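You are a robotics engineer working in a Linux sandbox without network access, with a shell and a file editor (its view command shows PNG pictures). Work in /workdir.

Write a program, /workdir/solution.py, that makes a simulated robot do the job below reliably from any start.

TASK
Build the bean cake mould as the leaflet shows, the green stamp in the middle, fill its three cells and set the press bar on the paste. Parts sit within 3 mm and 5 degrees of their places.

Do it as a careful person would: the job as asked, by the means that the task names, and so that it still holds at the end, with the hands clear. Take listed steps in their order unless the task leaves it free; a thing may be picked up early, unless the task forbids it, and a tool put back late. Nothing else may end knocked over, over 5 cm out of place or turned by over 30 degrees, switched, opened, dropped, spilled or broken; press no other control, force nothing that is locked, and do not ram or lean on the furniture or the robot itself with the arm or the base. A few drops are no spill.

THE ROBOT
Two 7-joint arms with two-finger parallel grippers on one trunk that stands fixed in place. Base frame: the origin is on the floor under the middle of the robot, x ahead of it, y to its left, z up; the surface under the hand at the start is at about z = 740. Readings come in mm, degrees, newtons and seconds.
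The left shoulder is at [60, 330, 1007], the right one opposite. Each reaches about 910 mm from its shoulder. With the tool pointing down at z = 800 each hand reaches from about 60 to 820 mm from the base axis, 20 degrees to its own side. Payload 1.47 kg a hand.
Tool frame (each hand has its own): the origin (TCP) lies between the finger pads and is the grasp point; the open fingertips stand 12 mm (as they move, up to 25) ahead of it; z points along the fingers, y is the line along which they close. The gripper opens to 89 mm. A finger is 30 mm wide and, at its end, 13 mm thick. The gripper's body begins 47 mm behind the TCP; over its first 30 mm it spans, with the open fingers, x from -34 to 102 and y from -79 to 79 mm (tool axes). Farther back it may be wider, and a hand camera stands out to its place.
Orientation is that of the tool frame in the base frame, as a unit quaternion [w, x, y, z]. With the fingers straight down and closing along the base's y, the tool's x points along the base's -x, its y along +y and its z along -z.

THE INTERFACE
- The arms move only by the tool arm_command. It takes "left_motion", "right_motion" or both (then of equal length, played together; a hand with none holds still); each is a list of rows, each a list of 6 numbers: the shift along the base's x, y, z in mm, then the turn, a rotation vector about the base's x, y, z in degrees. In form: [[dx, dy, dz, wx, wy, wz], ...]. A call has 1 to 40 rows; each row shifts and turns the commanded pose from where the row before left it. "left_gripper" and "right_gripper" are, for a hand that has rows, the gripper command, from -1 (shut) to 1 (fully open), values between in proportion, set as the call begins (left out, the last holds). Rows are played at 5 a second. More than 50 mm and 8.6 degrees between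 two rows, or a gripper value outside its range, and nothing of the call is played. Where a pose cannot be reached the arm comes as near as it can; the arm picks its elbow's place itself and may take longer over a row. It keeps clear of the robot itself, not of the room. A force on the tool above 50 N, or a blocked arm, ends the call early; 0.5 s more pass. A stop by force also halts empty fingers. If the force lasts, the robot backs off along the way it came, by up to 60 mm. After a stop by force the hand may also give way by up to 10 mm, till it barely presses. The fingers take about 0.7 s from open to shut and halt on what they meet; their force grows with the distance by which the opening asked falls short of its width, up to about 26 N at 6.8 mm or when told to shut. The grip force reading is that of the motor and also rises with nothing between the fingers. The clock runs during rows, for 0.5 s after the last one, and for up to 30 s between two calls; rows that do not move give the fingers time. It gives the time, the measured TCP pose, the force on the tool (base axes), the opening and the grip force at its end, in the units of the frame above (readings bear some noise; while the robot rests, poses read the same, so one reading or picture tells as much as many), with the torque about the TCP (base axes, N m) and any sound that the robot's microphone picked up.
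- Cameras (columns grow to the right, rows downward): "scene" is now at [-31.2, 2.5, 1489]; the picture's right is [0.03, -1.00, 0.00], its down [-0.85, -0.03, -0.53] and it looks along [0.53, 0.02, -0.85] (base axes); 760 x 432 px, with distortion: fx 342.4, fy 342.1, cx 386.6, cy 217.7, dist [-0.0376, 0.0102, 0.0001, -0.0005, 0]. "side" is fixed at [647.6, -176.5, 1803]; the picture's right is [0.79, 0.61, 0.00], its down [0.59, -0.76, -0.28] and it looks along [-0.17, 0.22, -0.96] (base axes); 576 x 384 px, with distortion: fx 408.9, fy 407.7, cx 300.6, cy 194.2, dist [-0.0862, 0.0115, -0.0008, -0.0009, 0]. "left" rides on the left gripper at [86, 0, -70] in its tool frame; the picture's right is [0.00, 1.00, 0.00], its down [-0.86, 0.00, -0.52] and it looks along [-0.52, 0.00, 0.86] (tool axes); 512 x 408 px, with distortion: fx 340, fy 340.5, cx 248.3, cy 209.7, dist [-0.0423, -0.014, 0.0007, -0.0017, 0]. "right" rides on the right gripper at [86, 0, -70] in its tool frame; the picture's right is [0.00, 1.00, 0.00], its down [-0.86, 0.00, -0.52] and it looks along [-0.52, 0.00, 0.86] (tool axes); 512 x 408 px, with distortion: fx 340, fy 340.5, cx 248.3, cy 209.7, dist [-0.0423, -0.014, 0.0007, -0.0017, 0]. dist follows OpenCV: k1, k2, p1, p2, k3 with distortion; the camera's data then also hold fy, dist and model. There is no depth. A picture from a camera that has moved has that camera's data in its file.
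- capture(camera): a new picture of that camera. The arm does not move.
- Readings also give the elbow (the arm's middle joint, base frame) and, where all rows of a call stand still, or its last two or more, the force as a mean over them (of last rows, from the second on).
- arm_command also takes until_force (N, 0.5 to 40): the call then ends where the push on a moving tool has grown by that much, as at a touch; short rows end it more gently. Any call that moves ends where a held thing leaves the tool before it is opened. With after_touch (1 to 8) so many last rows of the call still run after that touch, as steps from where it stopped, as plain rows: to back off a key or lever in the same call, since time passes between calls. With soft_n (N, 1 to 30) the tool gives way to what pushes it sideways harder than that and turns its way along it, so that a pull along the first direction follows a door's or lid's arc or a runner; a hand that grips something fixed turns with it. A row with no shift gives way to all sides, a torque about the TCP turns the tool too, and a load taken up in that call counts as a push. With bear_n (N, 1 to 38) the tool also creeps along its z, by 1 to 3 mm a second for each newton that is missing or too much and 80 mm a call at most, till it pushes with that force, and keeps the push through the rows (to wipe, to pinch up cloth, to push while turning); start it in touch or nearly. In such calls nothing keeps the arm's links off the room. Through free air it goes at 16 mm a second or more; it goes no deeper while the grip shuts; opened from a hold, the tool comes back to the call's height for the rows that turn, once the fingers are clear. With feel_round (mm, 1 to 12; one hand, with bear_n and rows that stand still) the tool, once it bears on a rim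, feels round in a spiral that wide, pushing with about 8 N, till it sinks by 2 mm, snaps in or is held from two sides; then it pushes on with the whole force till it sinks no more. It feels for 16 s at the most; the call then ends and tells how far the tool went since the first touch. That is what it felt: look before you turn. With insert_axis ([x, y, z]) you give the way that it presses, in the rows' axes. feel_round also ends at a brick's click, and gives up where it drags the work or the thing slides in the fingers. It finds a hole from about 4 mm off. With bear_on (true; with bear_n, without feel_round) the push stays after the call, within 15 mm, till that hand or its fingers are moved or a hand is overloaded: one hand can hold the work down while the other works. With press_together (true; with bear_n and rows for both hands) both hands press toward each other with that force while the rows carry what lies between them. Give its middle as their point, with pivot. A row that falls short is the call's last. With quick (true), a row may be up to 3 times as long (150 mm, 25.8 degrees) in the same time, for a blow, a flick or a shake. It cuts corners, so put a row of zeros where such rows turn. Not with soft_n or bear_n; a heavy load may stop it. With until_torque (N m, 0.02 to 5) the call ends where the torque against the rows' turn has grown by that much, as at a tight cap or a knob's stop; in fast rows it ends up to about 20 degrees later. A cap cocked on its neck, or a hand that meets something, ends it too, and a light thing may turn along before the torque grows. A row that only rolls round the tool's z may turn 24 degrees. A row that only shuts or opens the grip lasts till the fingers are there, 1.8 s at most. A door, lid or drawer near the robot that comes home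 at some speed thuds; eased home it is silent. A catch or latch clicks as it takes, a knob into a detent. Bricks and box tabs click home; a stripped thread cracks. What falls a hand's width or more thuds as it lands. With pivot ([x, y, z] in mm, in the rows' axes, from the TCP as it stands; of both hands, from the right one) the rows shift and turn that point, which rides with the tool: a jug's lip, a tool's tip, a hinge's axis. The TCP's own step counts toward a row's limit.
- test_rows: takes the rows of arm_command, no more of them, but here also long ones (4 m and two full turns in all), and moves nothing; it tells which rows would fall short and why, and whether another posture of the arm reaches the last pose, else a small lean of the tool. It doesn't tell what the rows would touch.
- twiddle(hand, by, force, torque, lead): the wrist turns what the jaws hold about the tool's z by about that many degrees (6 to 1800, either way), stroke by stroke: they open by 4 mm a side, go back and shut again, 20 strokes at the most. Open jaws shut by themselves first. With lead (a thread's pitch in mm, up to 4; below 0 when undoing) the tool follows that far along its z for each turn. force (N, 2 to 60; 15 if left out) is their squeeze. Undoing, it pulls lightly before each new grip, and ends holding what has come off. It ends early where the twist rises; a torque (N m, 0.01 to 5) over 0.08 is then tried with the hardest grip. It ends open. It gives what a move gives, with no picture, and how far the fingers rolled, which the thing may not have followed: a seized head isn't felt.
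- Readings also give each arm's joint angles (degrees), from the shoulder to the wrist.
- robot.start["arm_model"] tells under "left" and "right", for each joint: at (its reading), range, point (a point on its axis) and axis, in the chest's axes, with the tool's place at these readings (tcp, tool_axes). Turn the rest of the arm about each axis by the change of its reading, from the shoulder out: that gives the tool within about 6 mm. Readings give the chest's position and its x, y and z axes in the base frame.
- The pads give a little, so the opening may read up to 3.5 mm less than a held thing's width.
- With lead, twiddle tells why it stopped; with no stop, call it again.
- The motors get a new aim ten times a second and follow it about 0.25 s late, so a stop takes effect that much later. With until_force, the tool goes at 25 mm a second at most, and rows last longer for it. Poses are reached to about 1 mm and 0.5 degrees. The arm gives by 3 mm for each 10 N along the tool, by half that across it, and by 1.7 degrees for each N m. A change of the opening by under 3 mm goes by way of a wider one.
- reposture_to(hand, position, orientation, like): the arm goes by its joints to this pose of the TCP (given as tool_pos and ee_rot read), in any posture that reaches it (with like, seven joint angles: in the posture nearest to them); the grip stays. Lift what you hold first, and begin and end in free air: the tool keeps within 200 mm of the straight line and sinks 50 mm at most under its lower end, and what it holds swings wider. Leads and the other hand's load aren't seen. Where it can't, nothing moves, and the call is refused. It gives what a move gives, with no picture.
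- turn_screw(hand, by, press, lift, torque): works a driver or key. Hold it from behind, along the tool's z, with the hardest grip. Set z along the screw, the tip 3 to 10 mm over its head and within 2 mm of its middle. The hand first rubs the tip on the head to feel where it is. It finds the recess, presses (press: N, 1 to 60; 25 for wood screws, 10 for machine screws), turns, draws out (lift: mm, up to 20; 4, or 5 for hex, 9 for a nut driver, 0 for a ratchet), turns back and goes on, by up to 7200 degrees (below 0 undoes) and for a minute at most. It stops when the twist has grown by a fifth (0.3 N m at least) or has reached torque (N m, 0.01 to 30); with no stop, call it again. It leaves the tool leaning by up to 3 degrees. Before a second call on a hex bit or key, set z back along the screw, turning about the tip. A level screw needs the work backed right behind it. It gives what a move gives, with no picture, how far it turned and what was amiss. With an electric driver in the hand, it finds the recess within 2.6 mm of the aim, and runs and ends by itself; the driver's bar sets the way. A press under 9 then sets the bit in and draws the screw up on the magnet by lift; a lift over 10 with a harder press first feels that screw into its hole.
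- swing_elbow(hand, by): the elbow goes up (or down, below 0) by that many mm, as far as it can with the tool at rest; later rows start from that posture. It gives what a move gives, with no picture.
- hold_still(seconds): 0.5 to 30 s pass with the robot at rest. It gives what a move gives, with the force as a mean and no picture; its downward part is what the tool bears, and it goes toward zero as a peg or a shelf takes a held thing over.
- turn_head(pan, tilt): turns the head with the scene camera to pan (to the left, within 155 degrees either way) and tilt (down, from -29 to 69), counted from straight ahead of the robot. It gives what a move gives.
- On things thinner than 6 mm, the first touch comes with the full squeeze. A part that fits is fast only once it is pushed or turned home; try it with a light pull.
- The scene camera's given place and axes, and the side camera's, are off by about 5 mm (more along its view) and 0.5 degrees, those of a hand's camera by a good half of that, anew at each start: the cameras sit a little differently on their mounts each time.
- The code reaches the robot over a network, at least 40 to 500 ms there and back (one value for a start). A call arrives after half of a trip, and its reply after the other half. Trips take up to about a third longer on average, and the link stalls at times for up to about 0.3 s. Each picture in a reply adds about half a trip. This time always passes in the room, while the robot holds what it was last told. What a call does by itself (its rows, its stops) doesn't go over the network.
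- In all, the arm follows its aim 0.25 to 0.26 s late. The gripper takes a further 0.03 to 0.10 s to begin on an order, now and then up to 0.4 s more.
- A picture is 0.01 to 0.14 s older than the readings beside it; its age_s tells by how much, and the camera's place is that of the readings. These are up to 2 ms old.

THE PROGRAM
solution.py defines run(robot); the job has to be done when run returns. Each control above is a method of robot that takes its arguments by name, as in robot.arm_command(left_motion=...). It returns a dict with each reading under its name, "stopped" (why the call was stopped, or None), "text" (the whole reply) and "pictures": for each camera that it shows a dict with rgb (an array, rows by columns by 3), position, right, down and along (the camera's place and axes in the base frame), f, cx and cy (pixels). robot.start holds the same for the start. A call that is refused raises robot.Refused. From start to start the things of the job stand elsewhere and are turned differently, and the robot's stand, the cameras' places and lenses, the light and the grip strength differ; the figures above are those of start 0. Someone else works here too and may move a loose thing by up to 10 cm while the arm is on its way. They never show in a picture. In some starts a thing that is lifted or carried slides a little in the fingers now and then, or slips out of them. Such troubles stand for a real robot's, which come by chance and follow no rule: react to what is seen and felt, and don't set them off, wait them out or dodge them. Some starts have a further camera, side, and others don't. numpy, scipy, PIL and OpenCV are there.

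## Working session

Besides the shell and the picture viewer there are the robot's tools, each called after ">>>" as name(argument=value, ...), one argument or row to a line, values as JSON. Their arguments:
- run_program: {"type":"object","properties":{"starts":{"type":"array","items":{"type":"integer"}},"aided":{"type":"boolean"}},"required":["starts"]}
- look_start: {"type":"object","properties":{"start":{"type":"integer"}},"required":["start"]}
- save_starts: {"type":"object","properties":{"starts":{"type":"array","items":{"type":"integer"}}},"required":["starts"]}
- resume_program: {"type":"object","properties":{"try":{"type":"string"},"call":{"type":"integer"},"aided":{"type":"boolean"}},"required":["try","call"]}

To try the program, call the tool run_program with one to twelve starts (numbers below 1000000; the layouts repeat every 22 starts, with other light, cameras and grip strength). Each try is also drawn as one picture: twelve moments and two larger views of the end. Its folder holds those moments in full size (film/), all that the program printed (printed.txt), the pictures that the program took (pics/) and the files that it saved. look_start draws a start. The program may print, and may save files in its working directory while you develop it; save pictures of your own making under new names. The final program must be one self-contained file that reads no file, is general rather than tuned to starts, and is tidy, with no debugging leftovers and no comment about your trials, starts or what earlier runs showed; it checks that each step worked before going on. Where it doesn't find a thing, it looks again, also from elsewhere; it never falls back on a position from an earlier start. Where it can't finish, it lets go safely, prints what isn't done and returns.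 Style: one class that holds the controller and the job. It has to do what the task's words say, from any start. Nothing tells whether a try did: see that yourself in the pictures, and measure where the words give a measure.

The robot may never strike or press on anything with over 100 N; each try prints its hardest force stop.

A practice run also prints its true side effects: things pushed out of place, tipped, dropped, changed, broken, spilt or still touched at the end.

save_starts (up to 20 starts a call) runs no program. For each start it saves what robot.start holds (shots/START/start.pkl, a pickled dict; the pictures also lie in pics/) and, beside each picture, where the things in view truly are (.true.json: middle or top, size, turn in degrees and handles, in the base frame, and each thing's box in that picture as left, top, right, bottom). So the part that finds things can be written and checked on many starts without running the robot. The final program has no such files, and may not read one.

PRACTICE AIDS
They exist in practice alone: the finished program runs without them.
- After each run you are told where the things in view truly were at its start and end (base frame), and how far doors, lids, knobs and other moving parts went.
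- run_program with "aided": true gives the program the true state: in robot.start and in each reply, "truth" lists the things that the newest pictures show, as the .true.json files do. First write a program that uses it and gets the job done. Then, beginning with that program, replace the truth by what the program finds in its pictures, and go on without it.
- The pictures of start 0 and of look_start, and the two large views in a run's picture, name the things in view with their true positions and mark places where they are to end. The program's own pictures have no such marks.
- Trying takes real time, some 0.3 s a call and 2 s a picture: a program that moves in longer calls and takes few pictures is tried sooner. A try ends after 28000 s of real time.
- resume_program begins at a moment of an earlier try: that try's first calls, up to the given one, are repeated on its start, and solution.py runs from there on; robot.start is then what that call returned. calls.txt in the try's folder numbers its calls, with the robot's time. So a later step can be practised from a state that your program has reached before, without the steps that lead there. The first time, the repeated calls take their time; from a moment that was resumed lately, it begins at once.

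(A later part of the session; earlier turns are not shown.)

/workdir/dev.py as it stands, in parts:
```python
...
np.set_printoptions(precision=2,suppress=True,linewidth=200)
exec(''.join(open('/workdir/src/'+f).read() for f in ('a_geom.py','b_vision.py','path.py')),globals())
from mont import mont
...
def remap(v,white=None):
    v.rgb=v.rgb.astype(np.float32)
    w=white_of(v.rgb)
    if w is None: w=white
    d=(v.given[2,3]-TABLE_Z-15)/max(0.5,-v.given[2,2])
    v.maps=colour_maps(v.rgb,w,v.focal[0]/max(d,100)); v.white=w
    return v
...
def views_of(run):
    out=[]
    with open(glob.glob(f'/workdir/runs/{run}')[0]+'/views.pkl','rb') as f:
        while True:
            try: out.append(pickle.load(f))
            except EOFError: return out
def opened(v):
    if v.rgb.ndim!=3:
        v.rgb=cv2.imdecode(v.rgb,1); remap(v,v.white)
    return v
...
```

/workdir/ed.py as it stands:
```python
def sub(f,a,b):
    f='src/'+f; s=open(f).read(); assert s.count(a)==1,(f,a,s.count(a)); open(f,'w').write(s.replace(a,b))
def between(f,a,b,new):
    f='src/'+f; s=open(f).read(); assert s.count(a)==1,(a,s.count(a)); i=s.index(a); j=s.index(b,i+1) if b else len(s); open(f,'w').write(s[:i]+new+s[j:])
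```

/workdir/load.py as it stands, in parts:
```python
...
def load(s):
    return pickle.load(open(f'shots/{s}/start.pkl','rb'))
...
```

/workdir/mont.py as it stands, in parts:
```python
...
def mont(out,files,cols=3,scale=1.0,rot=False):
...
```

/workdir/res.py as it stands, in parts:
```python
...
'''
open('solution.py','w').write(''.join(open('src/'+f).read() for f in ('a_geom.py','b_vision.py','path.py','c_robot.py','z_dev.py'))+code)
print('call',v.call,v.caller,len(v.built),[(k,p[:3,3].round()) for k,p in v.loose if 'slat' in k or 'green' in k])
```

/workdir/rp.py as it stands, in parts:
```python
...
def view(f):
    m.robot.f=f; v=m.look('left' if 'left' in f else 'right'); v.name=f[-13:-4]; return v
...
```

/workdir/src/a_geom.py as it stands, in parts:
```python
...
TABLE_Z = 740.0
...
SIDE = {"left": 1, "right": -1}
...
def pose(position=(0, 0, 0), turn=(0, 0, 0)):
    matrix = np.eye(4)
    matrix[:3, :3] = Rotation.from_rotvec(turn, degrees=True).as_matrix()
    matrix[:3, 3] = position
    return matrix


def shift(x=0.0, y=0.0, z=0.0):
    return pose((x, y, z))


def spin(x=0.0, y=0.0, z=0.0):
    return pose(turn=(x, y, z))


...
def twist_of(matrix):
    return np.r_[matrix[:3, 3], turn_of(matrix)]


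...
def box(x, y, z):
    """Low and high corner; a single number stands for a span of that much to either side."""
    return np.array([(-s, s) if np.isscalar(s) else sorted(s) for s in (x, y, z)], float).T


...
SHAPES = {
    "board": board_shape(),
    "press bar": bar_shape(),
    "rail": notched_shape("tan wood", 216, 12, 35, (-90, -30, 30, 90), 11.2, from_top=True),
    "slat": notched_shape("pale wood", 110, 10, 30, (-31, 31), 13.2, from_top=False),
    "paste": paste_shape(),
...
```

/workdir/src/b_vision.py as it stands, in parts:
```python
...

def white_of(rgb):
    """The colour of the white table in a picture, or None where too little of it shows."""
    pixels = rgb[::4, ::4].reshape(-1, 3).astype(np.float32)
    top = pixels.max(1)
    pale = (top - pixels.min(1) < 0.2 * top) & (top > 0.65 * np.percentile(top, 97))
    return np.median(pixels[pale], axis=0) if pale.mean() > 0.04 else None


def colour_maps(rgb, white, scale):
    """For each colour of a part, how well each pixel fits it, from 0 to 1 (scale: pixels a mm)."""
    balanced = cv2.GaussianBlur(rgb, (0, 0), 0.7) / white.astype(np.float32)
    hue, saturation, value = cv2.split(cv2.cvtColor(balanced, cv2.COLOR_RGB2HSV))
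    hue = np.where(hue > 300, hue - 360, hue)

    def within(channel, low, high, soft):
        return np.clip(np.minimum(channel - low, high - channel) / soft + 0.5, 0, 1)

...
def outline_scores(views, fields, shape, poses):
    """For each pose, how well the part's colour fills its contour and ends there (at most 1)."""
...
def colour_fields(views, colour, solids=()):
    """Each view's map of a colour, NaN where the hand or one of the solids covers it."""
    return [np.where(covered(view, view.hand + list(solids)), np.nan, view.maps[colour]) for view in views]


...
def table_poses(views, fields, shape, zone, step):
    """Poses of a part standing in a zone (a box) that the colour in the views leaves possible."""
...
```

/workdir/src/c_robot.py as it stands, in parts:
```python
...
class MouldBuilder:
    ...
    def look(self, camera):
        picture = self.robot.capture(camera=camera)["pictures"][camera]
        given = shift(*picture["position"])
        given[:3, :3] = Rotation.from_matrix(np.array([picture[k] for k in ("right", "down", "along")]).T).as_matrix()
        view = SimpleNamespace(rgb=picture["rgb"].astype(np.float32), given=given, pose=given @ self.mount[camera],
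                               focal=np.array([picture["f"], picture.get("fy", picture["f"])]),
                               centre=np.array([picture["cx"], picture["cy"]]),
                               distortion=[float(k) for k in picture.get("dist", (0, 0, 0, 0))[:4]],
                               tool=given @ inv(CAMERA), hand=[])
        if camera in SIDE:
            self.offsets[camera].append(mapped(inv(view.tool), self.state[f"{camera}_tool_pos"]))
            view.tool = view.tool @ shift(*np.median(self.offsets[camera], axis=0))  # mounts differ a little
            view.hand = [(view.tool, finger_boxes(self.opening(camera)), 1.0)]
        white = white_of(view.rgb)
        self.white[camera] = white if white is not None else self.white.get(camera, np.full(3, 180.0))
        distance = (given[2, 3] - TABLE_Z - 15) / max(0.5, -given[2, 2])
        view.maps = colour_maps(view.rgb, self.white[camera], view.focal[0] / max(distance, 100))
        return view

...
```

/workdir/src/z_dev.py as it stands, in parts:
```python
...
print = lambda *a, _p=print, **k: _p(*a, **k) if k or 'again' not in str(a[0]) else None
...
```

```bash
cd /workdir && cat > t38.py <<'E'
from dev import *
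V=views_of('037_start1039'); ims=[]
for v in V[:4]:
    v=opened(v); print(v.camera,v.white)
    f=colour_fields([v],'wood'); sh=SHAPES['board']
    P=table_poses([v],f,sh,box((200,850),450,(TABLE_Z,TABLE_Z)),10)
    print(len(P), outline_scores([v],f,sh,P).max() if len(P) else None, outline_scores([v],f,sh,pose((466,-20,740),(0,0,87))[None]))
    ims.append(np.clip(v.rgb,0,255).astype(np.uint8)[:,:,::-1].copy()); ims.append(cv2.cvtColor((np.clip(v.maps['wood'],0,1)*255).astype(np.uint8),cv2.COLOR_GRAY2BGR))
mont('pics/m.png',ims[:4],2)
E
python3 t38.py
```

```text
scene [180. 180. 180.]
268 0.2942748719995672 [0.03]
scene [180. 180. 180.]
293 0.2682150927456943 [0.03]
scene [180. 180. 180.]
254 0.3056370561773127 [0.12]
scene [180. 180. 180.]
338 0.30826815691861237 [0.04]
```

View /workdir/pics/m.png

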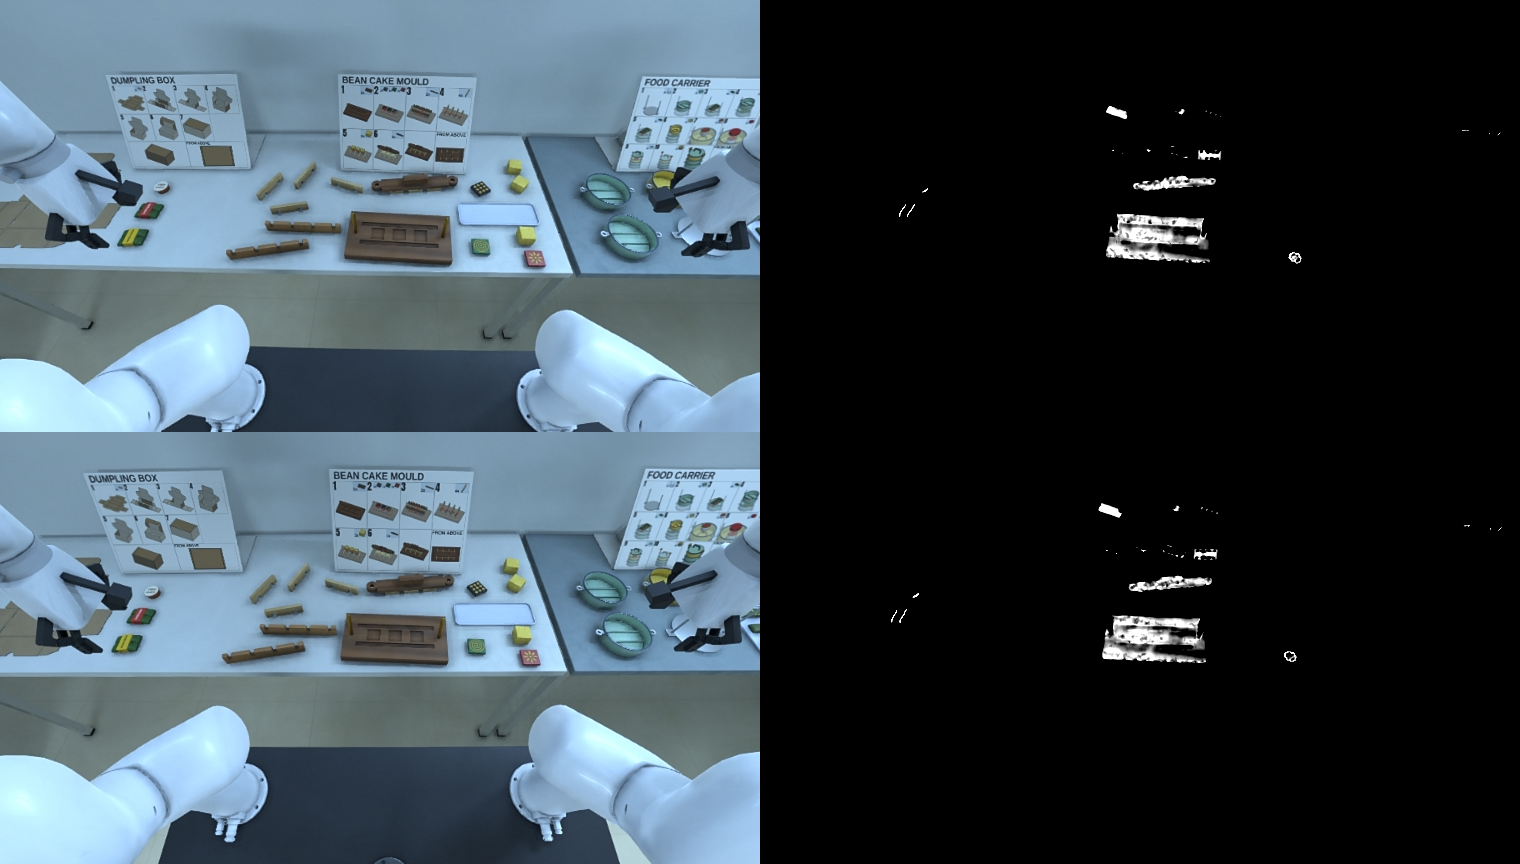

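```bash
cd /workdir && cat > t39.py <<'E'
from dev import *
import os
rows=[]
for d in sorted(glob.glob('runs/0[123]*_start*')):
    if not os.path.exists(d+'/views.pkl'): continue
    try: V=views_of(d[5:])
    except Exception: continue
    if not V or not hasattr(V[0],'camera'): continue
    for cam in ('scene','left','right'):
        vs=[v for v in V if v.camera==cam]
        if not vs: continue
        v=vs[0]; rgb=cv2.imdecode(v.rgb,1) if v.rgb.ndim!=3 else v.rgb
        px=rgb[::4,::4].reshape(-1,3).astype(np.float32); top=px.max(1)
        b=np.median(px[top>np.percentile(top,75)],axis=0)
        W=np.array([w.white for w in vs]); C=W/W.max(1,keepdims=True)
        rows.append((1-b.min()/b.max(),d[5:],cam,b,v.white,np.abs(C-np.median(C,0)).max(), np.abs(b/b.max()-np.median(C,0)).max()))
rows.sort(key=lambda r:-r[0]); seen=set()
print(len(rows))
for r in rows:
    k=(r[1].split('start')[1],r[2])
    if k in seen: continue
    seen.add(k)
    if len(seen)<22: print('%.3f'%r[0],r[1],r[2],r[3],r[4],'spread %.3f first %.3f'%r[5:])
for cam in ('scene','left','right'):
    x=[r for r in rows if r[2]==cam]; print(cam,np.percentile([r[0] for r in x],[50,90,97,100]),np.percentile([r[5] for r in x],[50,90,97,100]),np.percentile([r[6] for r in x],[50,90,97,100]))
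E
python3 t39.py
```

```text
283
0.158 027_start70 left [196. 177. 165.] [185. 166. 157.] spread 0.032 first 0.006
0.121 018_start40 left [157. 148. 138.] [158.  150.  139.5] spread 0.030 first 0.004
0.107 015_start24 left [191. 199. 214.] [186. 194. 206.] spread 0.098 first 0.036
0.104 015_start29 right [202. 187. 181.] [193. 178. 171.] spread 0.030 first 0.007
0.104 018_start37 scene [207. 216. 231.] [187. 194. 203.] spread 0.002 first 0.023
0.098 018_start36 right [156. 163. 173.] [152. 157. 166.] spread 0.077 first 0.021
0.096 018_start39 right [178. 169. 161.] [173. 165. 158.] spread 0.054 first 0.012
0.094 027_start69 right [163. 164. 180.] [158. 158. 174.] spread 0.070 first 0.024
0.094 018_start40 right [160. 152. 145.] [160. 152. 145.] spread 0.085 first 0.009
0.093 020_start52 scene [186. 200. 205.] [174. 186. 189.] spread 0.002 first 0.011
0.088 014_start27 left [165. 169. 181.] [163. 166. 177.] spread 0.114 first 0.045
0.087 021_start56 scene [219. 206. 200.] [196. 185. 177.] spread 0.003 first 0.007
0.086 027_start70 right [197. 189. 180.] [188. 180. 172.] spread 0.031 first 0.005
0.084 026_start65 right [179. 170. 164.] [173. 165. 159.] spread 0.044 first 0.002
0.079 011_start8 right [176. 185. 191.] [169. 177. 182.] spread 0.076 first 0.054
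0.075 021_start54 scene [187. 181. 173.] [173. 167. 157.] spread 0.000 first 0.018
0.075 026_start57 right [198. 207. 214.] [195. 203. 210.] spread 0.082 first 0.030
0.074 014_start27 right [151.  153.5 163. ] [146. 147. 156.] spread 0.126 first 0.013
0.071 014_start24 right [196. 200. 211.] [188. 190. 200.] spread 0.068 first 0.039
0.068 026_start57 scene [190. 178. 177.] [166. 156. 154.] spread 0.004 first 0.007
0.067 026_start66 right [177. 178. 166.] [166. 168. 158.] spread 0.038 first 0.007
scene [0.04 0.09 0.12 0.32] [0.   0.01 0.01 0.01] [0.01 0.02 0.03 0.32]
left [0.04 0.09 0.11 0.16] [0.06 0.11 0.12 0.14] [0.01 0.03 0.04 0.04]
right [nan nan nan nan] [0.06 0.11 0.13 0.16] [nan nan nan nan]
numpy/_core/fromnumeric.py:3860: RuntimeWarning: Mean of empty slice.
  return _methods._mean(a, axis=axis, dtype=dtype,
numpy/_core/_methods.py:136: RuntimeWarning: invalid value encountered in divide
  ret = um.true_divide(
```

```bash
cd /workdir && sed -i 's/top>np.percentile/top>=np.percentile/' t39.py && python3 t39.py; cat > t40.py <<'E'
from dev import *
for d in sorted(glob.glob('shots/*/start.pkl'), key=lambda s:int(s.split('/')[1])):
    s=pickle.load(open(d,'rb')); o=[]
    for c in ('scene','left','right'):
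        px=s['pictures'][c]['rgb'][::4,::4].reshape(-1,3).astype(np.float32); top=px.max(1)
        b=np.median(px[top>=np.percentile(top,75)],axis=0); o.append(b)
    if max(1-b.min()/b.max() for b in o)>0.09: print(d,*o)
E
python3 t40.py
```

```text
283
0.316 037_start1039 scene [154. 192. 225.] [180. 180. 180.] spread 0.000 first 0.316
0.158 027_start70 left [196. 176. 165.] [185. 166. 157.] spread 0.032 first 0.001
0.131 030_start1018 right [198. 182. 172.] [184. 168. 159.] spread 0.033 first 0.006
0.130 036_start1031 scene [187. 199. 215.] [168. 180. 192.] spread 0.004 first 0.008
0.128 029_start1004 right [141. 131. 123.] [138. 129. 119.] spread 0.030 first 0.009
0.127 018_start40 left [157. 148. 137.] [158.  150.  139.5] spread 0.030 first 0.010
0.125 036_start1034 right [176. 164. 154.] [167. 157. 148.] spread 0.037 first 0.009
0.120 036_start1029 scene [161. 173. 183.] [146. 158. 165.] spread 0.000 first 0.012
0.120 027_start80 right [183. 184. 208.] [179. 181. 203.] spread 0.087 first 0.017
0.116 037_start1037 left [160. 170. 181.] [156. 164. 174.] spread 0.089 first 0.027
0.115 036_start1026 scene [170. 180. 192.] [157. 165. 174.] spread 0.002 first 0.015
0.109 018_start37 scene [205. 215. 230.] [187. 194. 203.] spread 0.002 first 0.028
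0.107 037_start1045 left [197. 185. 176.] [190. 179. 171.] spread 0.030 first 0.002
0.105 037_start1042 left [171. 181. 191.] [168. 178. 187.] spread 0.071 first 0.027
0.104 018_start36 right [155. 162. 173.] [152. 157. 166.] spread 0.077 first 0.027
0.104 015_start29 right [202. 187. 181.] [193. 178. 171.] spread 0.030 first 0.007
0.103 014_start24 left [191. 199. 213.] [186. 193. 206.] spread 0.085 first 0.034
0.102 027_start79 scene [168. 177. 187.] [156. 163. 171.] spread 0.002 first 0.012
0.100 018_start40 right [160. 152. 144.] [160. 152. 145.] spread 0.085 first 0.015
0.100 027_start69 right [162. 163. 180.] [158. 158. 174.] spread 0.070 first 0.030
0.099 027_start78 right [201. 211. 223.] [193. 203. 213.] spread 0.065 first 0.034
scene [0.04 0.08 0.12 0.32] [0.   0.01 0.01 0.01] [0.01 0.02 0.03 0.32]
left [0.04 0.08 0.11 0.16] [0.06 0.11 0.12 0.14] [0.01 0.03 0.04 0.04]
right [0.05 0.09 0.12 0.13] [0.06 0.11 0.13 0.16] [0.01 0.03 0.05 0.06]
shots/2/start.pkl [189. 184. 184.] [191. 174. 165.] [213. 191. 177.]
shots/3/start.pkl [167. 172. 183.] [170. 185. 200.] [184. 184. 191.]
shots/5/start.pkl [154. 154. 157.] [182. 171. 164.] [181. 177. 175.]
shots/6/start.pkl [191. 193. 208.] [184. 187. 192.] [157. 168. 187.]
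shots/9/start.pkl [160. 152. 155.] [151. 155. 158.] [174. 160. 154.]
shots/10/start.pkl [156. 162. 174.] [145. 151. 157.] [193. 190. 198.]
shots/14/start.pkl [181. 183. 198.] [178. 184. 194.] [202. 211. 226.]
shots/17/start.pkl [179. 186. 198.] [150. 145. 148.] [155.  154.  156.5]
shots/20/start.pkl [169. 177. 190.] [163. 172. 181.] [165. 173. 182.]
shots/1018/start.pkl [206. 200. 198.] [179. 174. 172.] [190. 176. 165.]
```

>>> save_starts(
  starts=[1039],
)

```text
shots/1039: start.pkl, pics/000_scene.true.json, pics/000_right.true.json, pics/000_left.true.json, pics/000_side.true.json
```

>>> save_starts(
  starts=[2000,2001,2002,2003,2004,2005,2006,2007,2008,2009,2010,2011,2012,2013,2014,2015,2016,2017,2018,2019],
)

```text
shots/2000: start.pkl, pics/000_scene.true.json, pics/000_right.true.json, pics/000_left.true.json, pics/000_side.true.json
shots/2001: start.pkl, pics/000_scene.true.json, pics/000_right.true.json, pics/000_left.true.json, pics/000_side.true.json
shots/2002: start.pkl, pics/000_scene.true.json, pics/000_right.true.json, pics/000_left.true.json, pics/000_side.true.json
shots/2003: start.pkl, pics/000_scene.true.json, pics/000_right.true.json, pics/000_left.true.json, pics/000_side.true.json
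shots/2004: start.pkl, pics/000_scene.true.json, pics/000_right.true.json, pics/000_left.true.json, pics/000_side.true.json
shots/2005: start.pkl, pics/000_scene.true.json, pics/000_right.true.json, pics/000_left.true.json, pics/000_side.true.json
shots/2006: start.pkl, pics/000_scene.true.json, pics/000_right.true.json, pics/000_left.true.json, pics/000_side.true.json
shots/2007: start.pkl, pics/000_scene.true.json, pics/000_right.true.json, pics/000_left.true.json, pics/000_side.true.json
shots/2008: start.pkl, pics/000_scene.true.json, pics/000_right.true.json, pics/000_left.true.json, pics/000_side.true.json
shots/2009: start.pkl, pics/000_scene.true.json, pics/000_right.true.json, pics/000_left.true.json, pics/000_side.true.json
shots/2010: start.pkl, pics/000_scene.true.json, pics/000_right.true.json, pics/000_left.true.json, pics/000_side.true.json
shots/2011: start.pkl, pics/000_scene.true.json, pics/000_right.true.json, pics/000_left.true.json, pics/000_side.true.json
shots/2012: start.pkl, pics/000_scene.true.json, pics/000_right.true.json, pics/000_left.true.json, pics/000_side.true.json
shots/2013: start.pkl, pics/000_scene.true.json, pics/000_right.true.json, pics/000_left.true.json, pics/000_side.true.json
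shots/2014: start.pkl, pics/000_scene.true.json, pics/000_right.true.json, pics/000_left.true.json, pics/000_side.true.json
shots/2015: start.pkl, pics/000_scene.true.json, pics/000_right.true.json, pics/000_left.true.json, pics/000_side.true.json
shots/2016: start.pkl, pics/000_scene.true.json, pics/000_right.true.json, pics/000_left.true.json, pics/000_side.true.json
shots/2017: start.pkl, pics/000_scene.true.json, pics/000_right.true.json, pics/000_left.true.json, pics/000_side.true.json
shots/2018: start.pkl, pics/000_scene.true.json, pics/000_right.true.json, pics/000_left.true.json, pics/000_side.true.json
shots/2019: start.pkl, pics/000_scene.true.json, pics/000_right.true.json, pics/000_left.true.json, pics/000_side.true.json
```

>>> save_starts(
  starts=[2020,2021,2022,2023,2024,2025,2026,2027,2028,2029,2030,2031,2032,2033,2034,2035,2036,2037,2038,2039],
)

```text
shots/2020: start.pkl, pics/000_scene.true.json, pics/000_right.true.json, pics/000_left.true.json, pics/000_side.true.json
shots/2021: start.pkl, pics/000_scene.true.json, pics/000_right.true.json, pics/000_left.true.json, pics/000_side.true.json
shots/2022: start.pkl, pics/000_scene.true.json, pics/000_right.true.json, pics/000_left.true.json, pics/000_side.true.json
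shots/2023: start.pkl, pics/000_scene.true.json, pics/000_right.true.json, pics/000_left.true.json, pics/000_side.true.json
shots/2024: start.pkl, pics/000_scene.true.json, pics/000_right.true.json, pics/000_left.true.json, pics/000_side.true.json
shots/2025: start.pkl, pics/000_scene.true.json, pics/000_right.true.json, pics/000_left.true.json, pics/000_side.true.json
shots/2026: start.pkl, pics/000_scene.true.json, pics/000_right.true.json, pics/000_left.true.json, pics/000_side.true.json
shots/2027: start.pkl, pics/000_scene.true.json, pics/000_right.true.json, pics/000_left.true.json, pics/000_side.true.json
shots/2028: start.pkl, pics/000_scene.true.json, pics/000_right.true.json, pics/000_left.true.json, pics/000_side.true.json
shots/2029: start.pkl, pics/000_scene.true.json, pics/000_right.true.json, pics/000_left.true.json, pics/000_side.true.json
shots/2030: start.pkl, pics/000_scene.true.json, pics/000_right.true.json, pics/000_left.true.json, pics/000_side.true.json
shots/2031: start.pkl, pics/000_scene.true.json, pics/000_right.true.json, pics/000_left.true.json, pics/000_side.true.json
shots/2032: start.pkl, pics/000_scene.true.json, pics/000_right.true.json, pics/000_left.true.json, pics/000_side.true.json
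shots/2033: start.pkl, pics/000_scene.true.json, pics/000_right.true.json, pics/000_left.true.json, pics/000_side.true.json
shots/2034: start.pkl, pics/000_scene.true.json, pics/000_right.true.json, pics/000_left.true.json, pics/000_side.true.json
shots/2035: start.pkl, pics/000_scene.true.json, pics/000_right.true.json, pics/000_left.true.json, pics/000_side.true.json
shots/2036: start.pkl, pics/000_scene.true.json, pics/000_right.true.json, pics/000_left.true.json, pics/000_side.true.json
shots/2037: start.pkl, pics/000_scene.true.json, pics/000_right.true.json, pics/000_left.true.json, pics/000_side.true.json
shots/2038: start.pkl, pics/000_scene.true.json, pics/000_right.true.json, pics/000_left.true.json, pics/000_side.true.json
shots/2039: start.pkl, pics/000_scene.true.json, pics/000_right.true.json, pics/000_left.true.json, pics/000_side.true.json
```

>>> save_starts(
  starts=[2040,2041,2042,2043,2044,2045,2046,2047,2048,2049,2050,2051,2052,2053,2054,2055,2056,2057,2058,2059],
)

```text
shots/2040: start.pkl, pics/000_scene.true.json, pics/000_right.true.json, pics/000_left.true.json, pics/000_side.true.json
shots/2041: start.pkl, pics/000_scene.true.json, pics/000_right.true.json, pics/000_left.true.json, pics/000_side.true.json
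shots/2042: start.pkl, pics/000_scene.true.json, pics/000_right.true.json, pics/000_left.true.json, pics/000_side.true.json
shots/2043: start.pkl, pics/000_scene.true.json, pics/000_right.true.json, pics/000_left.true.json, pics/000_side.true.json
shots/2044: start.pkl, pics/000_scene.true.json, pics/000_right.true.json, pics/000_left.true.json, pics/000_side.true.json
shots/2045: start.pkl, pics/000_scene.true.json, pics/000_right.true.json, pics/000_left.true.json, pics/000_side.true.json
shots/2046: start.pkl, pics/000_scene.true.json, pics/000_right.true.json, pics/000_left.true.json, pics/000_side.true.json
shots/2047: start.pkl, pics/000_scene.true.json, pics/000_right.true.json, pics/000_left.true.json, pics/000_side.true.json
shots/2048: start.pkl, pics/000_scene.true.json, pics/000_right.true.json, pics/000_left.true.json, pics/000_side.true.json
shots/2049: start.pkl, pics/000_scene.true.json, pics/000_right.true.json, pics/000_left.true.json, pics/000_side.true.json
shots/2050: start.pkl, pics/000_scene.true.json, pics/000_right.true.json, pics/000_left.true.json, pics/000_side.true.json
shots/2051: start.pkl, pics/000_scene.true.json, pics/000_right.true.json, pics/000_left.true.json, pics/000_side.true.json
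shots/2052: start.pkl, pics/000_scene.true.json, pics/000_right.true.json, pics/000_left.true.json, pics/000_side.true.json
shots/2053: start.pkl, pics/000_scene.true.json, pics/000_right.true.json, pics/000_left.true.json, pics/000_side.true.json
shots/2054: start.pkl, pics/000_scene.true.json, pics/000_right.true.json, pics/000_left.true.json, pics/000_side.true.json
shots/2055: start.pkl, pics/000_scene.true.json, pics/000_right.true.json, pics/000_left.true.json, pics/000_side.true.json
shots/2056: start.pkl, pics/000_scene.true.json, pics/000_right.true.json, pics/000_left.true.json, pics/000_side.true.json
shots/2057: start.pkl, pics/000_scene.true.json, pics/000_right.true.json, pics/000_left.true.json, pics/000_side.true.json
shots/2058: start.pkl, pics/000_scene.true.json, pics/000_right.true.json, pics/000_left.true.json, pics/000_side.true.json
shots/2059: start.pkl, pics/000_scene.true.json, pics/000_right.true.json, pics/000_left.true.json, pics/000_side.true.json
```

>>> save_starts(
  starts=[2060,2061,2062,2063,2064,2065,2066,2067,2068,2069,2070,2071,2072,2073,2074,2075,2076,2077,2078,2079],
)

```text
shots/2060: start.pkl, pics/000_scene.true.json, pics/000_right.true.json, pics/000_left.true.json, pics/000_side.true.json
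shots/2061: start.pkl, pics/000_scene.true.json, pics/000_right.true.json, pics/000_left.true.json, pics/000_side.true.json
shots/2062: start.pkl, pics/000_scene.true.json, pics/000_right.true.json, pics/000_left.true.json, pics/000_side.true.json
shots/2063: start.pkl, pics/000_scene.true.json, pics/000_right.true.json, pics/000_left.true.json, pics/000_side.true.json
shots/2064: start.pkl, pics/000_scene.true.json, pics/000_right.true.json, pics/000_left.true.json, pics/000_side.true.json
shots/2065: start.pkl, pics/000_scene.true.json, pics/000_right.true.json, pics/000_left.true.json, pics/000_side.true.json
shots/2066: start.pkl, pics/000_scene.true.json, pics/000_right.true.json, pics/000_left.true.json, pics/000_side.true.json
shots/2067: start.pkl, pics/000_scene.true.json, pics/000_right.true.json, pics/000_left.true.json, pics/000_side.true.json
shots/2068: start.pkl, pics/000_scene.true.json, pics/000_right.true.json, pics/000_left.true.json, pics/000_side.true.json
shots/2069: start.pkl, pics/000_scene.true.json, pics/000_right.true.json, pics/000_left.true.json, pics/000_side.true.json
shots/2070: start.pkl, pics/000_scene.true.json, pics/000_right.true.json, pics/000_left.true.json, pics/000_side.true.json
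shots/2071: start.pkl, pics/000_scene.true.json, pics/000_right.true.json, pics/000_left.true.json, pics/000_side.true.json
shots/2072: start.pkl, pics/000_scene.true.json, pics/000_right.true.json, pics/000_left.true.json, pics/000_side.true.json
shots/2073: start.pkl, pics/000_scene.true.json, pics/000_right.true.json, pics/000_left.true.json, pics/000_side.true.json
shots/2074: start.pkl, pics/000_scene.true.json, pics/000_right.true.json, pics/000_left.true.json, pics/000_side.true.json
shots/2075: start.pkl, pics/000_scene.true.json, pics/000_right.true.json, pics/000_left.true.json, pics/000_side.true.json
shots/2076: start.pkl, pics/000_scene.true.json, pics/000_right.true.json, pics/000_left.true.json, pics/000_side.true.json
shots/2077: start.pkl, pics/000_scene.true.json, pics/000_right.true.json, pics/000_left.true.json, pics/000_side.true.json
shots/2078: start.pkl, pics/000_scene.true.json, pics/000_right.true.json, pics/000_left.true.json, pics/000_side.true.json
shots/2079: start.pkl, pics/000_scene.true.json, pics/000_right.true.json, pics/000_left.true.json, pics/000_side.true.json
```

>>> save_starts(
  starts=[2080,2081,2082,2083,2084,2085,2086,2087,2088,2089,2090,2091,2092,2093,2094,2095,2096,2097,2098,2099],
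)

```text
shots/2080: start.pkl, pics/000_scene.true.json, pics/000_right.true.json, pics/000_left.true.json, pics/000_side.true.json
shots/2081: start.pkl, pics/000_scene.true.json, pics/000_right.true.json, pics/000_left.true.json, pics/000_side.true.json
shots/2082: start.pkl, pics/000_scene.true.json, pics/000_right.true.json, pics/000_left.true.json, pics/000_side.true.json
shots/2083: start.pkl, pics/000_scene.true.json, pics/000_right.true.json, pics/000_left.true.json, pics/000_side.true.json
shots/2084: start.pkl, pics/000_scene.true.json, pics/000_right.true.json, pics/000_left.true.json, pics/000_side.true.json
shots/2085: start.pkl, pics/000_scene.true.json, pics/000_right.true.json, pics/000_left.true.json, pics/000_side.true.json
shots/2086: start.pkl, pics/000_scene.true.json, pics/000_right.true.json, pics/000_left.true.json, pics/000_side.true.json
shots/2087: start.pkl, pics/000_scene.true.json, pics/000_right.true.json, pics/000_left.true.json, pics/000_side.true.json
shots/2088: start.pkl, pics/000_scene.true.json, pics/000_right.true.json, pics/000_left.true.json, pics/000_side.true.json
shots/2089: start.pkl, pics/000_scene.true.json, pics/000_right.true.json, pics/000_left.true.json, pics/000_side.true.json
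shots/2090: start.pkl, pics/000_scene.true.json, pics/000_right.true.json, pics/000_left.true.json, pics/000_side.true.json
shots/2091: start.pkl, pics/000_scene.true.json, pics/000_right.true.json, pics/000_left.true.json, pics/000_side.true.json
shots/2092: start.pkl, pics/000_scene.true.json, pics/000_right.true.json, pics/000_left.true.json, pics/000_side.true.json
shots/2093: start.pkl, pics/000_scene.true.json, pics/000_right.true.json, pics/000_left.true.json, pics/000_side.true.json
shots/2094: start.pkl, pics/000_scene.true.json, pics/000_right.true.json, pics/000_left.true.json, pics/000_side.true.json
shots/2095: start.pkl, pics/000_scene.true.json, pics/000_right.true.json, pics/000_left.true.json, pics/000_side.true.json
shots/2096: start.pkl, pics/000_scene.true.json, pics/000_right.true.json, pics/000_left.true.json, pics/000_side.true.json
shots/2097: start.pkl, pics/000_scene.true.json, pics/000_right.true.json, pics/000_left.true.json, pics/000_side.true.json
shots/2098: start.pkl, pics/000_scene.true.json, pics/000_right.true.json, pics/000_left.true.json, pics/000_side.true.json
shots/2099: start.pkl, pics/000_scene.true.json, pics/000_right.true.json, pics/000_left.true.json, pics/000_side.true.json
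```

```bash
cd /workdir && cat > t40.py <<'E'
from dev import *
CAMERA = shift(86.2, 0, -69.2) @ spin(y=-31.1) @ spin(z=90)
R=[]
for d in sorted(glob.glob('shots/*/start.pkl'), key=lambda s:int(s.split('/')[1])):
    s=pickle.load(open(d,'rb')); n=int(d.split('/')[1])
    for c in ('scene','left','right'):
        p=s['pictures'][c]; rgb=p['rgb'].astype(np.float32)
        px=rgb[::4,::4].reshape(-1,3); top=px.max(1)
        b=np.median(px[top>=np.percentile(top,75)],axis=0)
        g=rgb.mean(2); noise=np.median(np.abs(g-cv2.blur(g,(3,3))))
        gr=np.hypot(cv2.Sobel(g,-1,1,0),cv2.Sobel(g,-1,0,1))/8; sharp=np.percentile(gr,99.7)/b.max()
        off=np.zeros(6)
        if c in SIDE:
            t=shift(*s[c+'_tool_pos']); t[:3,:3]=Rotation.from_quat(np.roll(s[c+'_ee_rot'],-1)).as_matrix()
            G=shift(*p['position']); G[:3,:3]=Rotation.from_matrix(np.array([p[k] for k in ('right','down','along')]).T).as_matrix()
            off=twist_of(inv(t)@G@inv(CAMERA))
        R.append(dict(n=n,c=c,cast=1-b.min()/b.max(),bright=b.max(),dark=-b.max(),noise=noise,blur=-sharp,off=norm(off[:3]),rot=norm(off[3:]),f=p['f'] if c in SIDE else 0,nf=-p['f'] if c in SIDE else -999,b=b,shape=rgb.shape))
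print(len(R),{(r['c'],r['shape']) for r in R})
for k in ('cast','bright','dark','noise','blur','off','rot','f','nf'):
    S=sorted(R,key=lambda r:-r[k]); print(k,'median %.2f'%np.median([r[k] for r in R]),' '.join('%d%s:%.2f'%(r['n'],r['c'][0],r[k]) for r in S[:9]))
print([(r['c'],r['b']) for r in R if r['n']==1039])
E
python3 t40.py
```

```text
381 {('right', (408, 512, 3)), ('left', (408, 512, 3)), ('scene', (432, 760, 3))}
cast median 0.04 1039s:0.33 2064s:0.18 2r:0.17 6r:0.16 2076l:0.15 3l:0.15 2091r:0.15 2057r:0.15 2090r:0.14
bright median 186.00 2064s:254.00 2014r:246.00 1039s:245.00 1022r:243.00 2091r:243.00 2031r:235.00 2059s:233.00 2018s:232.00 2098r:228.00
dark median -186.00 2005l:-139.00 2073l:-140.00 2030l:-147.00 17l:-150.00 7l:-151.00 2020l:-151.00 11l:-154.00 1016l:-154.00 19l:-155.00
noise median 0.59 2067l:0.81 2046r:0.78 0l:0.74 1022r:0.74 2000r:0.74 2002s:0.74 2031r:0.74 2033r:0.74 2064r:0.74
blur median -0.29 2011l:-0.18 15l:-0.19 2012l:-0.19 2000l:-0.19 2026r:-0.19 20l:-0.20 2092r:-0.20 2083r:-0.20 2037l:-0.20
off median 0.38 2089r:2.74 9l:2.08 1022l:2.03 2088l:1.32 2022l:1.18 2051l:1.04 1016l:1.03 2081l:1.02 2003l:1.01
rot median 0.07 2062r:0.20 2040r:0.20 2044l:0.19 1016l:0.17 16l:0.17 2088r:0.17 2005r:0.17 2087r:0.17 2078l:0.17
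f median 340.00 0l:340.00 0r:340.00 1l:340.00 1r:340.00 2l:340.00 2r:340.00 3l:340.00 3r:340.00 4l:340.00
nf median -340.00 0l:-340.00 0r:-340.00 1l:-340.00 1r:-340.00 2l:-340.00 2r:-340.00 3l:-340.00 3r:-340.00 4l:-340.00
[('scene', array([163., 204., 245.], dtype=float32)), ('left', array([160., 153., 152.], dtype=float32)), ('right', array([168., 170., 170.], dtype=float32))]
```

```bash
cd /workdir && cat > e.py <<'E'
from ed import *
between('b_vision.py','def white_of(rgb):','def colour_maps','''def white_of(rgb, known=None):
    """The colour of the white table in a picture: like a known white, or else like the brightest pixels."""
    pixels = rgb[::4, ::4].reshape(-1, 3)
    if known is None:
        known = np.median(pixels[pixels.max(1) >= np.percentile(pixels.max(1), 75)], axis=0)
    top, low = (pixels / known).max(1), (pixels / known).min(1)
    pale = (low > 0.87 * top) & (top > 0.65 * np.percentile(top, 97))
    return np.median(pixels[pale], axis=0) if pale.mean() > 0.04 else known


''')
sub('c_robot.py','''        white = white_of(view.rgb)
        self.white[camera] = white if white is not None else self.white.get(camera, np.full(3, 180.0))
''','''        self.white[camera] = white_of(view.rgb, self.white.get(camera))
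''')
s=open('dev.py').read()
s=s.replace('''    w=white_of(v.rgb)
    if w is None: w=white
''','''    w=white_of(v.rgb,None if white is None or (white==180).all() else white)
''')
open('dev.py','w').write(s)
E
python3 e.py && cat > t41.py <<'E'
from dev import *
import os
out=[]
for d in sorted(glob.glob('runs/03[067]_start*')+glob.glob('runs/027_start*')):
    V=views_of(d[5:])
    for cam in ('scene','left','right'):
        vs=[v for v in V if v.camera==cam]
        if not vs: continue
        w=None; N=[]
        for v in vs:
            w=white_of(cv2.imdecode(v.rgb,1).astype(np.float32),w); N.append(w)
        N=np.array(N); O=np.array([v.white for v in vs]); C=N/N.max(1,keepdims=True); D=O/O.max(1,keepdims=True)
        r=N.mean(1)/O.mean(1)
        out.append((d[5:],cam,np.abs(C-np.median(C,0)).max(),np.abs(D-np.median(D,0)).max(),np.abs(np.median(C,0)-np.median(D,0)).max(),r.min(),r.max(),np.median(r),(np.abs(r-1)>0.05).mean()))
A=np.array([o[2:] for o in out]); print(np.percentile(A,[0,10,50,90,100],axis=0))
for o in sorted(out,key=lambda o:-o[2])[:4]: print(o)
E
python3 t41.py; python3 t38.py
```

```text
[[0.   0.   0.   0.81 0.99 0.96 0.  ]
 [0.   0.   0.   0.95 1.   1.   0.  ]
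 [0.03 0.03 0.   0.99 1.01 1.   0.  ]
 [0.06 0.1  0.02 1.   1.06 1.01 0.03]
 [0.08 0.14 0.3  1.03 1.13 1.03 0.31]]
('030_start1015', 'left', np.float32(0.08409715), np.float32(0.07870847), np.float32(0.0057517886), np.float32(0.95800525), np.float32(1.0178572), np.float32(1.0), np.float64(0.0))
('037_start1044', 'right', np.float32(0.07633591), np.float32(0.050896466), np.float32(0.00058716536), np.float32(0.8266331), np.float32(1.1230769), np.float32(1.0), np.float64(0.033707865168539325))
('030_start1017', 'right', np.float32(0.06880736), np.float32(0.061614633), np.float32(0.013146162), np.float32(0.954955), np.float32(1.0180625), np.float32(1.0), np.float64(0.0))
('037_start1037', 'left', np.float32(0.068575084), np.float32(0.08888888), np.float32(0.019954681), np.float32(0.9477756), np.float32(1.0479302), np.float32(1.0), np.float64(0.017543859649122806))
scene [141. 174. 200.]
2377 0.9216570420698686 [0.95]
scene [147. 182. 212.]
2550 0.9206501353870739 [0.94]
scene [149. 184. 214.]
2433 0.9630186774513938 [0.78]
scene [141. 173. 201.]
2367 0.799873872236772 [0.93]
```

```bash
cd /workdir && cat > t42.py <<'E'
from dev import *
ims=[]
for run,cam in (('037_start1044','right'),('030_start1015','left'),('037_start1037','left')):
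    V=views_of(run); w=None; rows=[]
    for i,v in enumerate(V):
        if v.camera!=cam: continue
        rgb=cv2.imdecode(v.rgb,1); w=white_of(rgb.astype(np.float32),w); rows.append((i,w,v.white,rgb))
    med=np.median([r[1]/r[1].max() for r in rows],0); print(run,med)
    for i,w,o,rgb in sorted(rows,key=lambda r:-np.abs(r[1]/r[1].max()-med).max())[:3]:
        print('  ',i,w,o); ims.append(cv2.resize(rgb[::-1,::-1,::-1].copy(),None,fx=.7,fy=.7))
mont('pics/m.png',ims,3)
E
python3 t42.py
```

```text
037_start1044 [1.   0.97 0.92]
   118 [107. 111. 111.] [138. 134. 126.]
   16 [142. 140. 139.] [139. 136. 134.]
   114 [131. 124. 114.] [129. 122. 113.]
030_start1015 [1.   0.97 0.98]
   95 [153. 144. 137.] [153. 143. 137.]
   94 [159. 150. 143.] [159. 150. 143.]
   98 [161. 152. 145.] [162. 152. 145.]
037_start1037 [0.89 0.94 1.  ]
   93 [143. 147. 149.] [139. 140. 140.]
   92 [159. 164. 167.] [156. 157. 156.]
   96 [157. 162. 165.] [154. 156. 153.]
```

View /workdir/pics/m.png

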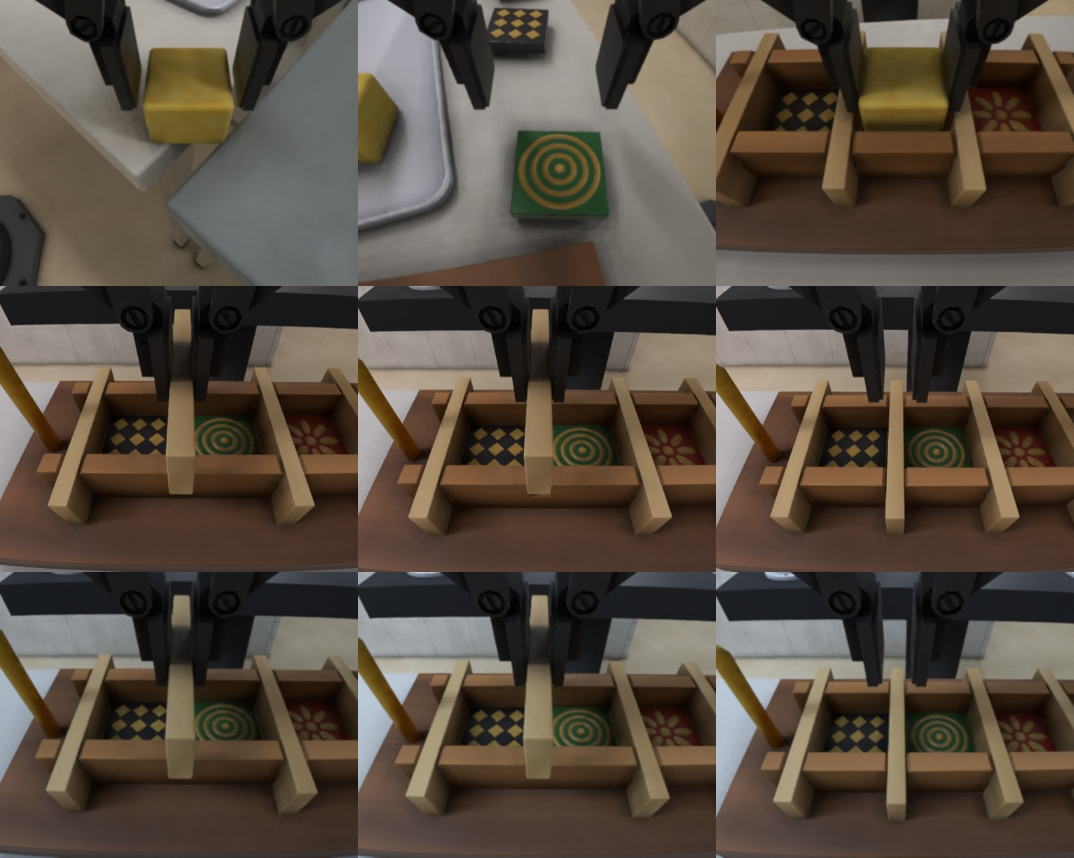

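```bash
cd /workdir; wc -l src/*.py; cat mk.sh; grep -n "white" src/*.py
```

```text
  281 src/a_geom.py
  456 src/b_vision.py
  843 src/c_robot.py
  117 src/path.py
  168 src/z_dev.py
 1865 total
cat src/a_geom.py src/b_vision.py src/path.py src/c_robot.py src/z_dev.py > solution.py
[ -n "$1" ] && echo "$1" >> solution.py
python3 -m py_compile solution.py
src/b_vision.py:8:def white_of(rgb, known=None):
src/b_vision.py:9:    """The colour of the white table in a picture: like a known white, or else like the brightest pixels."""
src/b_vision.py:18:def colour_maps(rgb, white, scale):
src/b_vision.py:20:    balanced = cv2.GaussianBlur(rgb, (0, 0), 0.7) / white.astype(np.float32)
src/c_robot.py:48:        self.white = {}
src/c_robot.py:165:        self.white[camera] = white_of(view.rgb, self.white.get(camera))
src/c_robot.py:167:        view.maps = colour_maps(view.rgb, self.white[camera], view.focal[0] / max(distance, 100))
src/z_dev.py:47:        c = copy(v); c.maps = None; c.rgb = cv2.imencode('.png', v.rgb.astype(np.uint8))[1]; c.white = self.white[camera]
```

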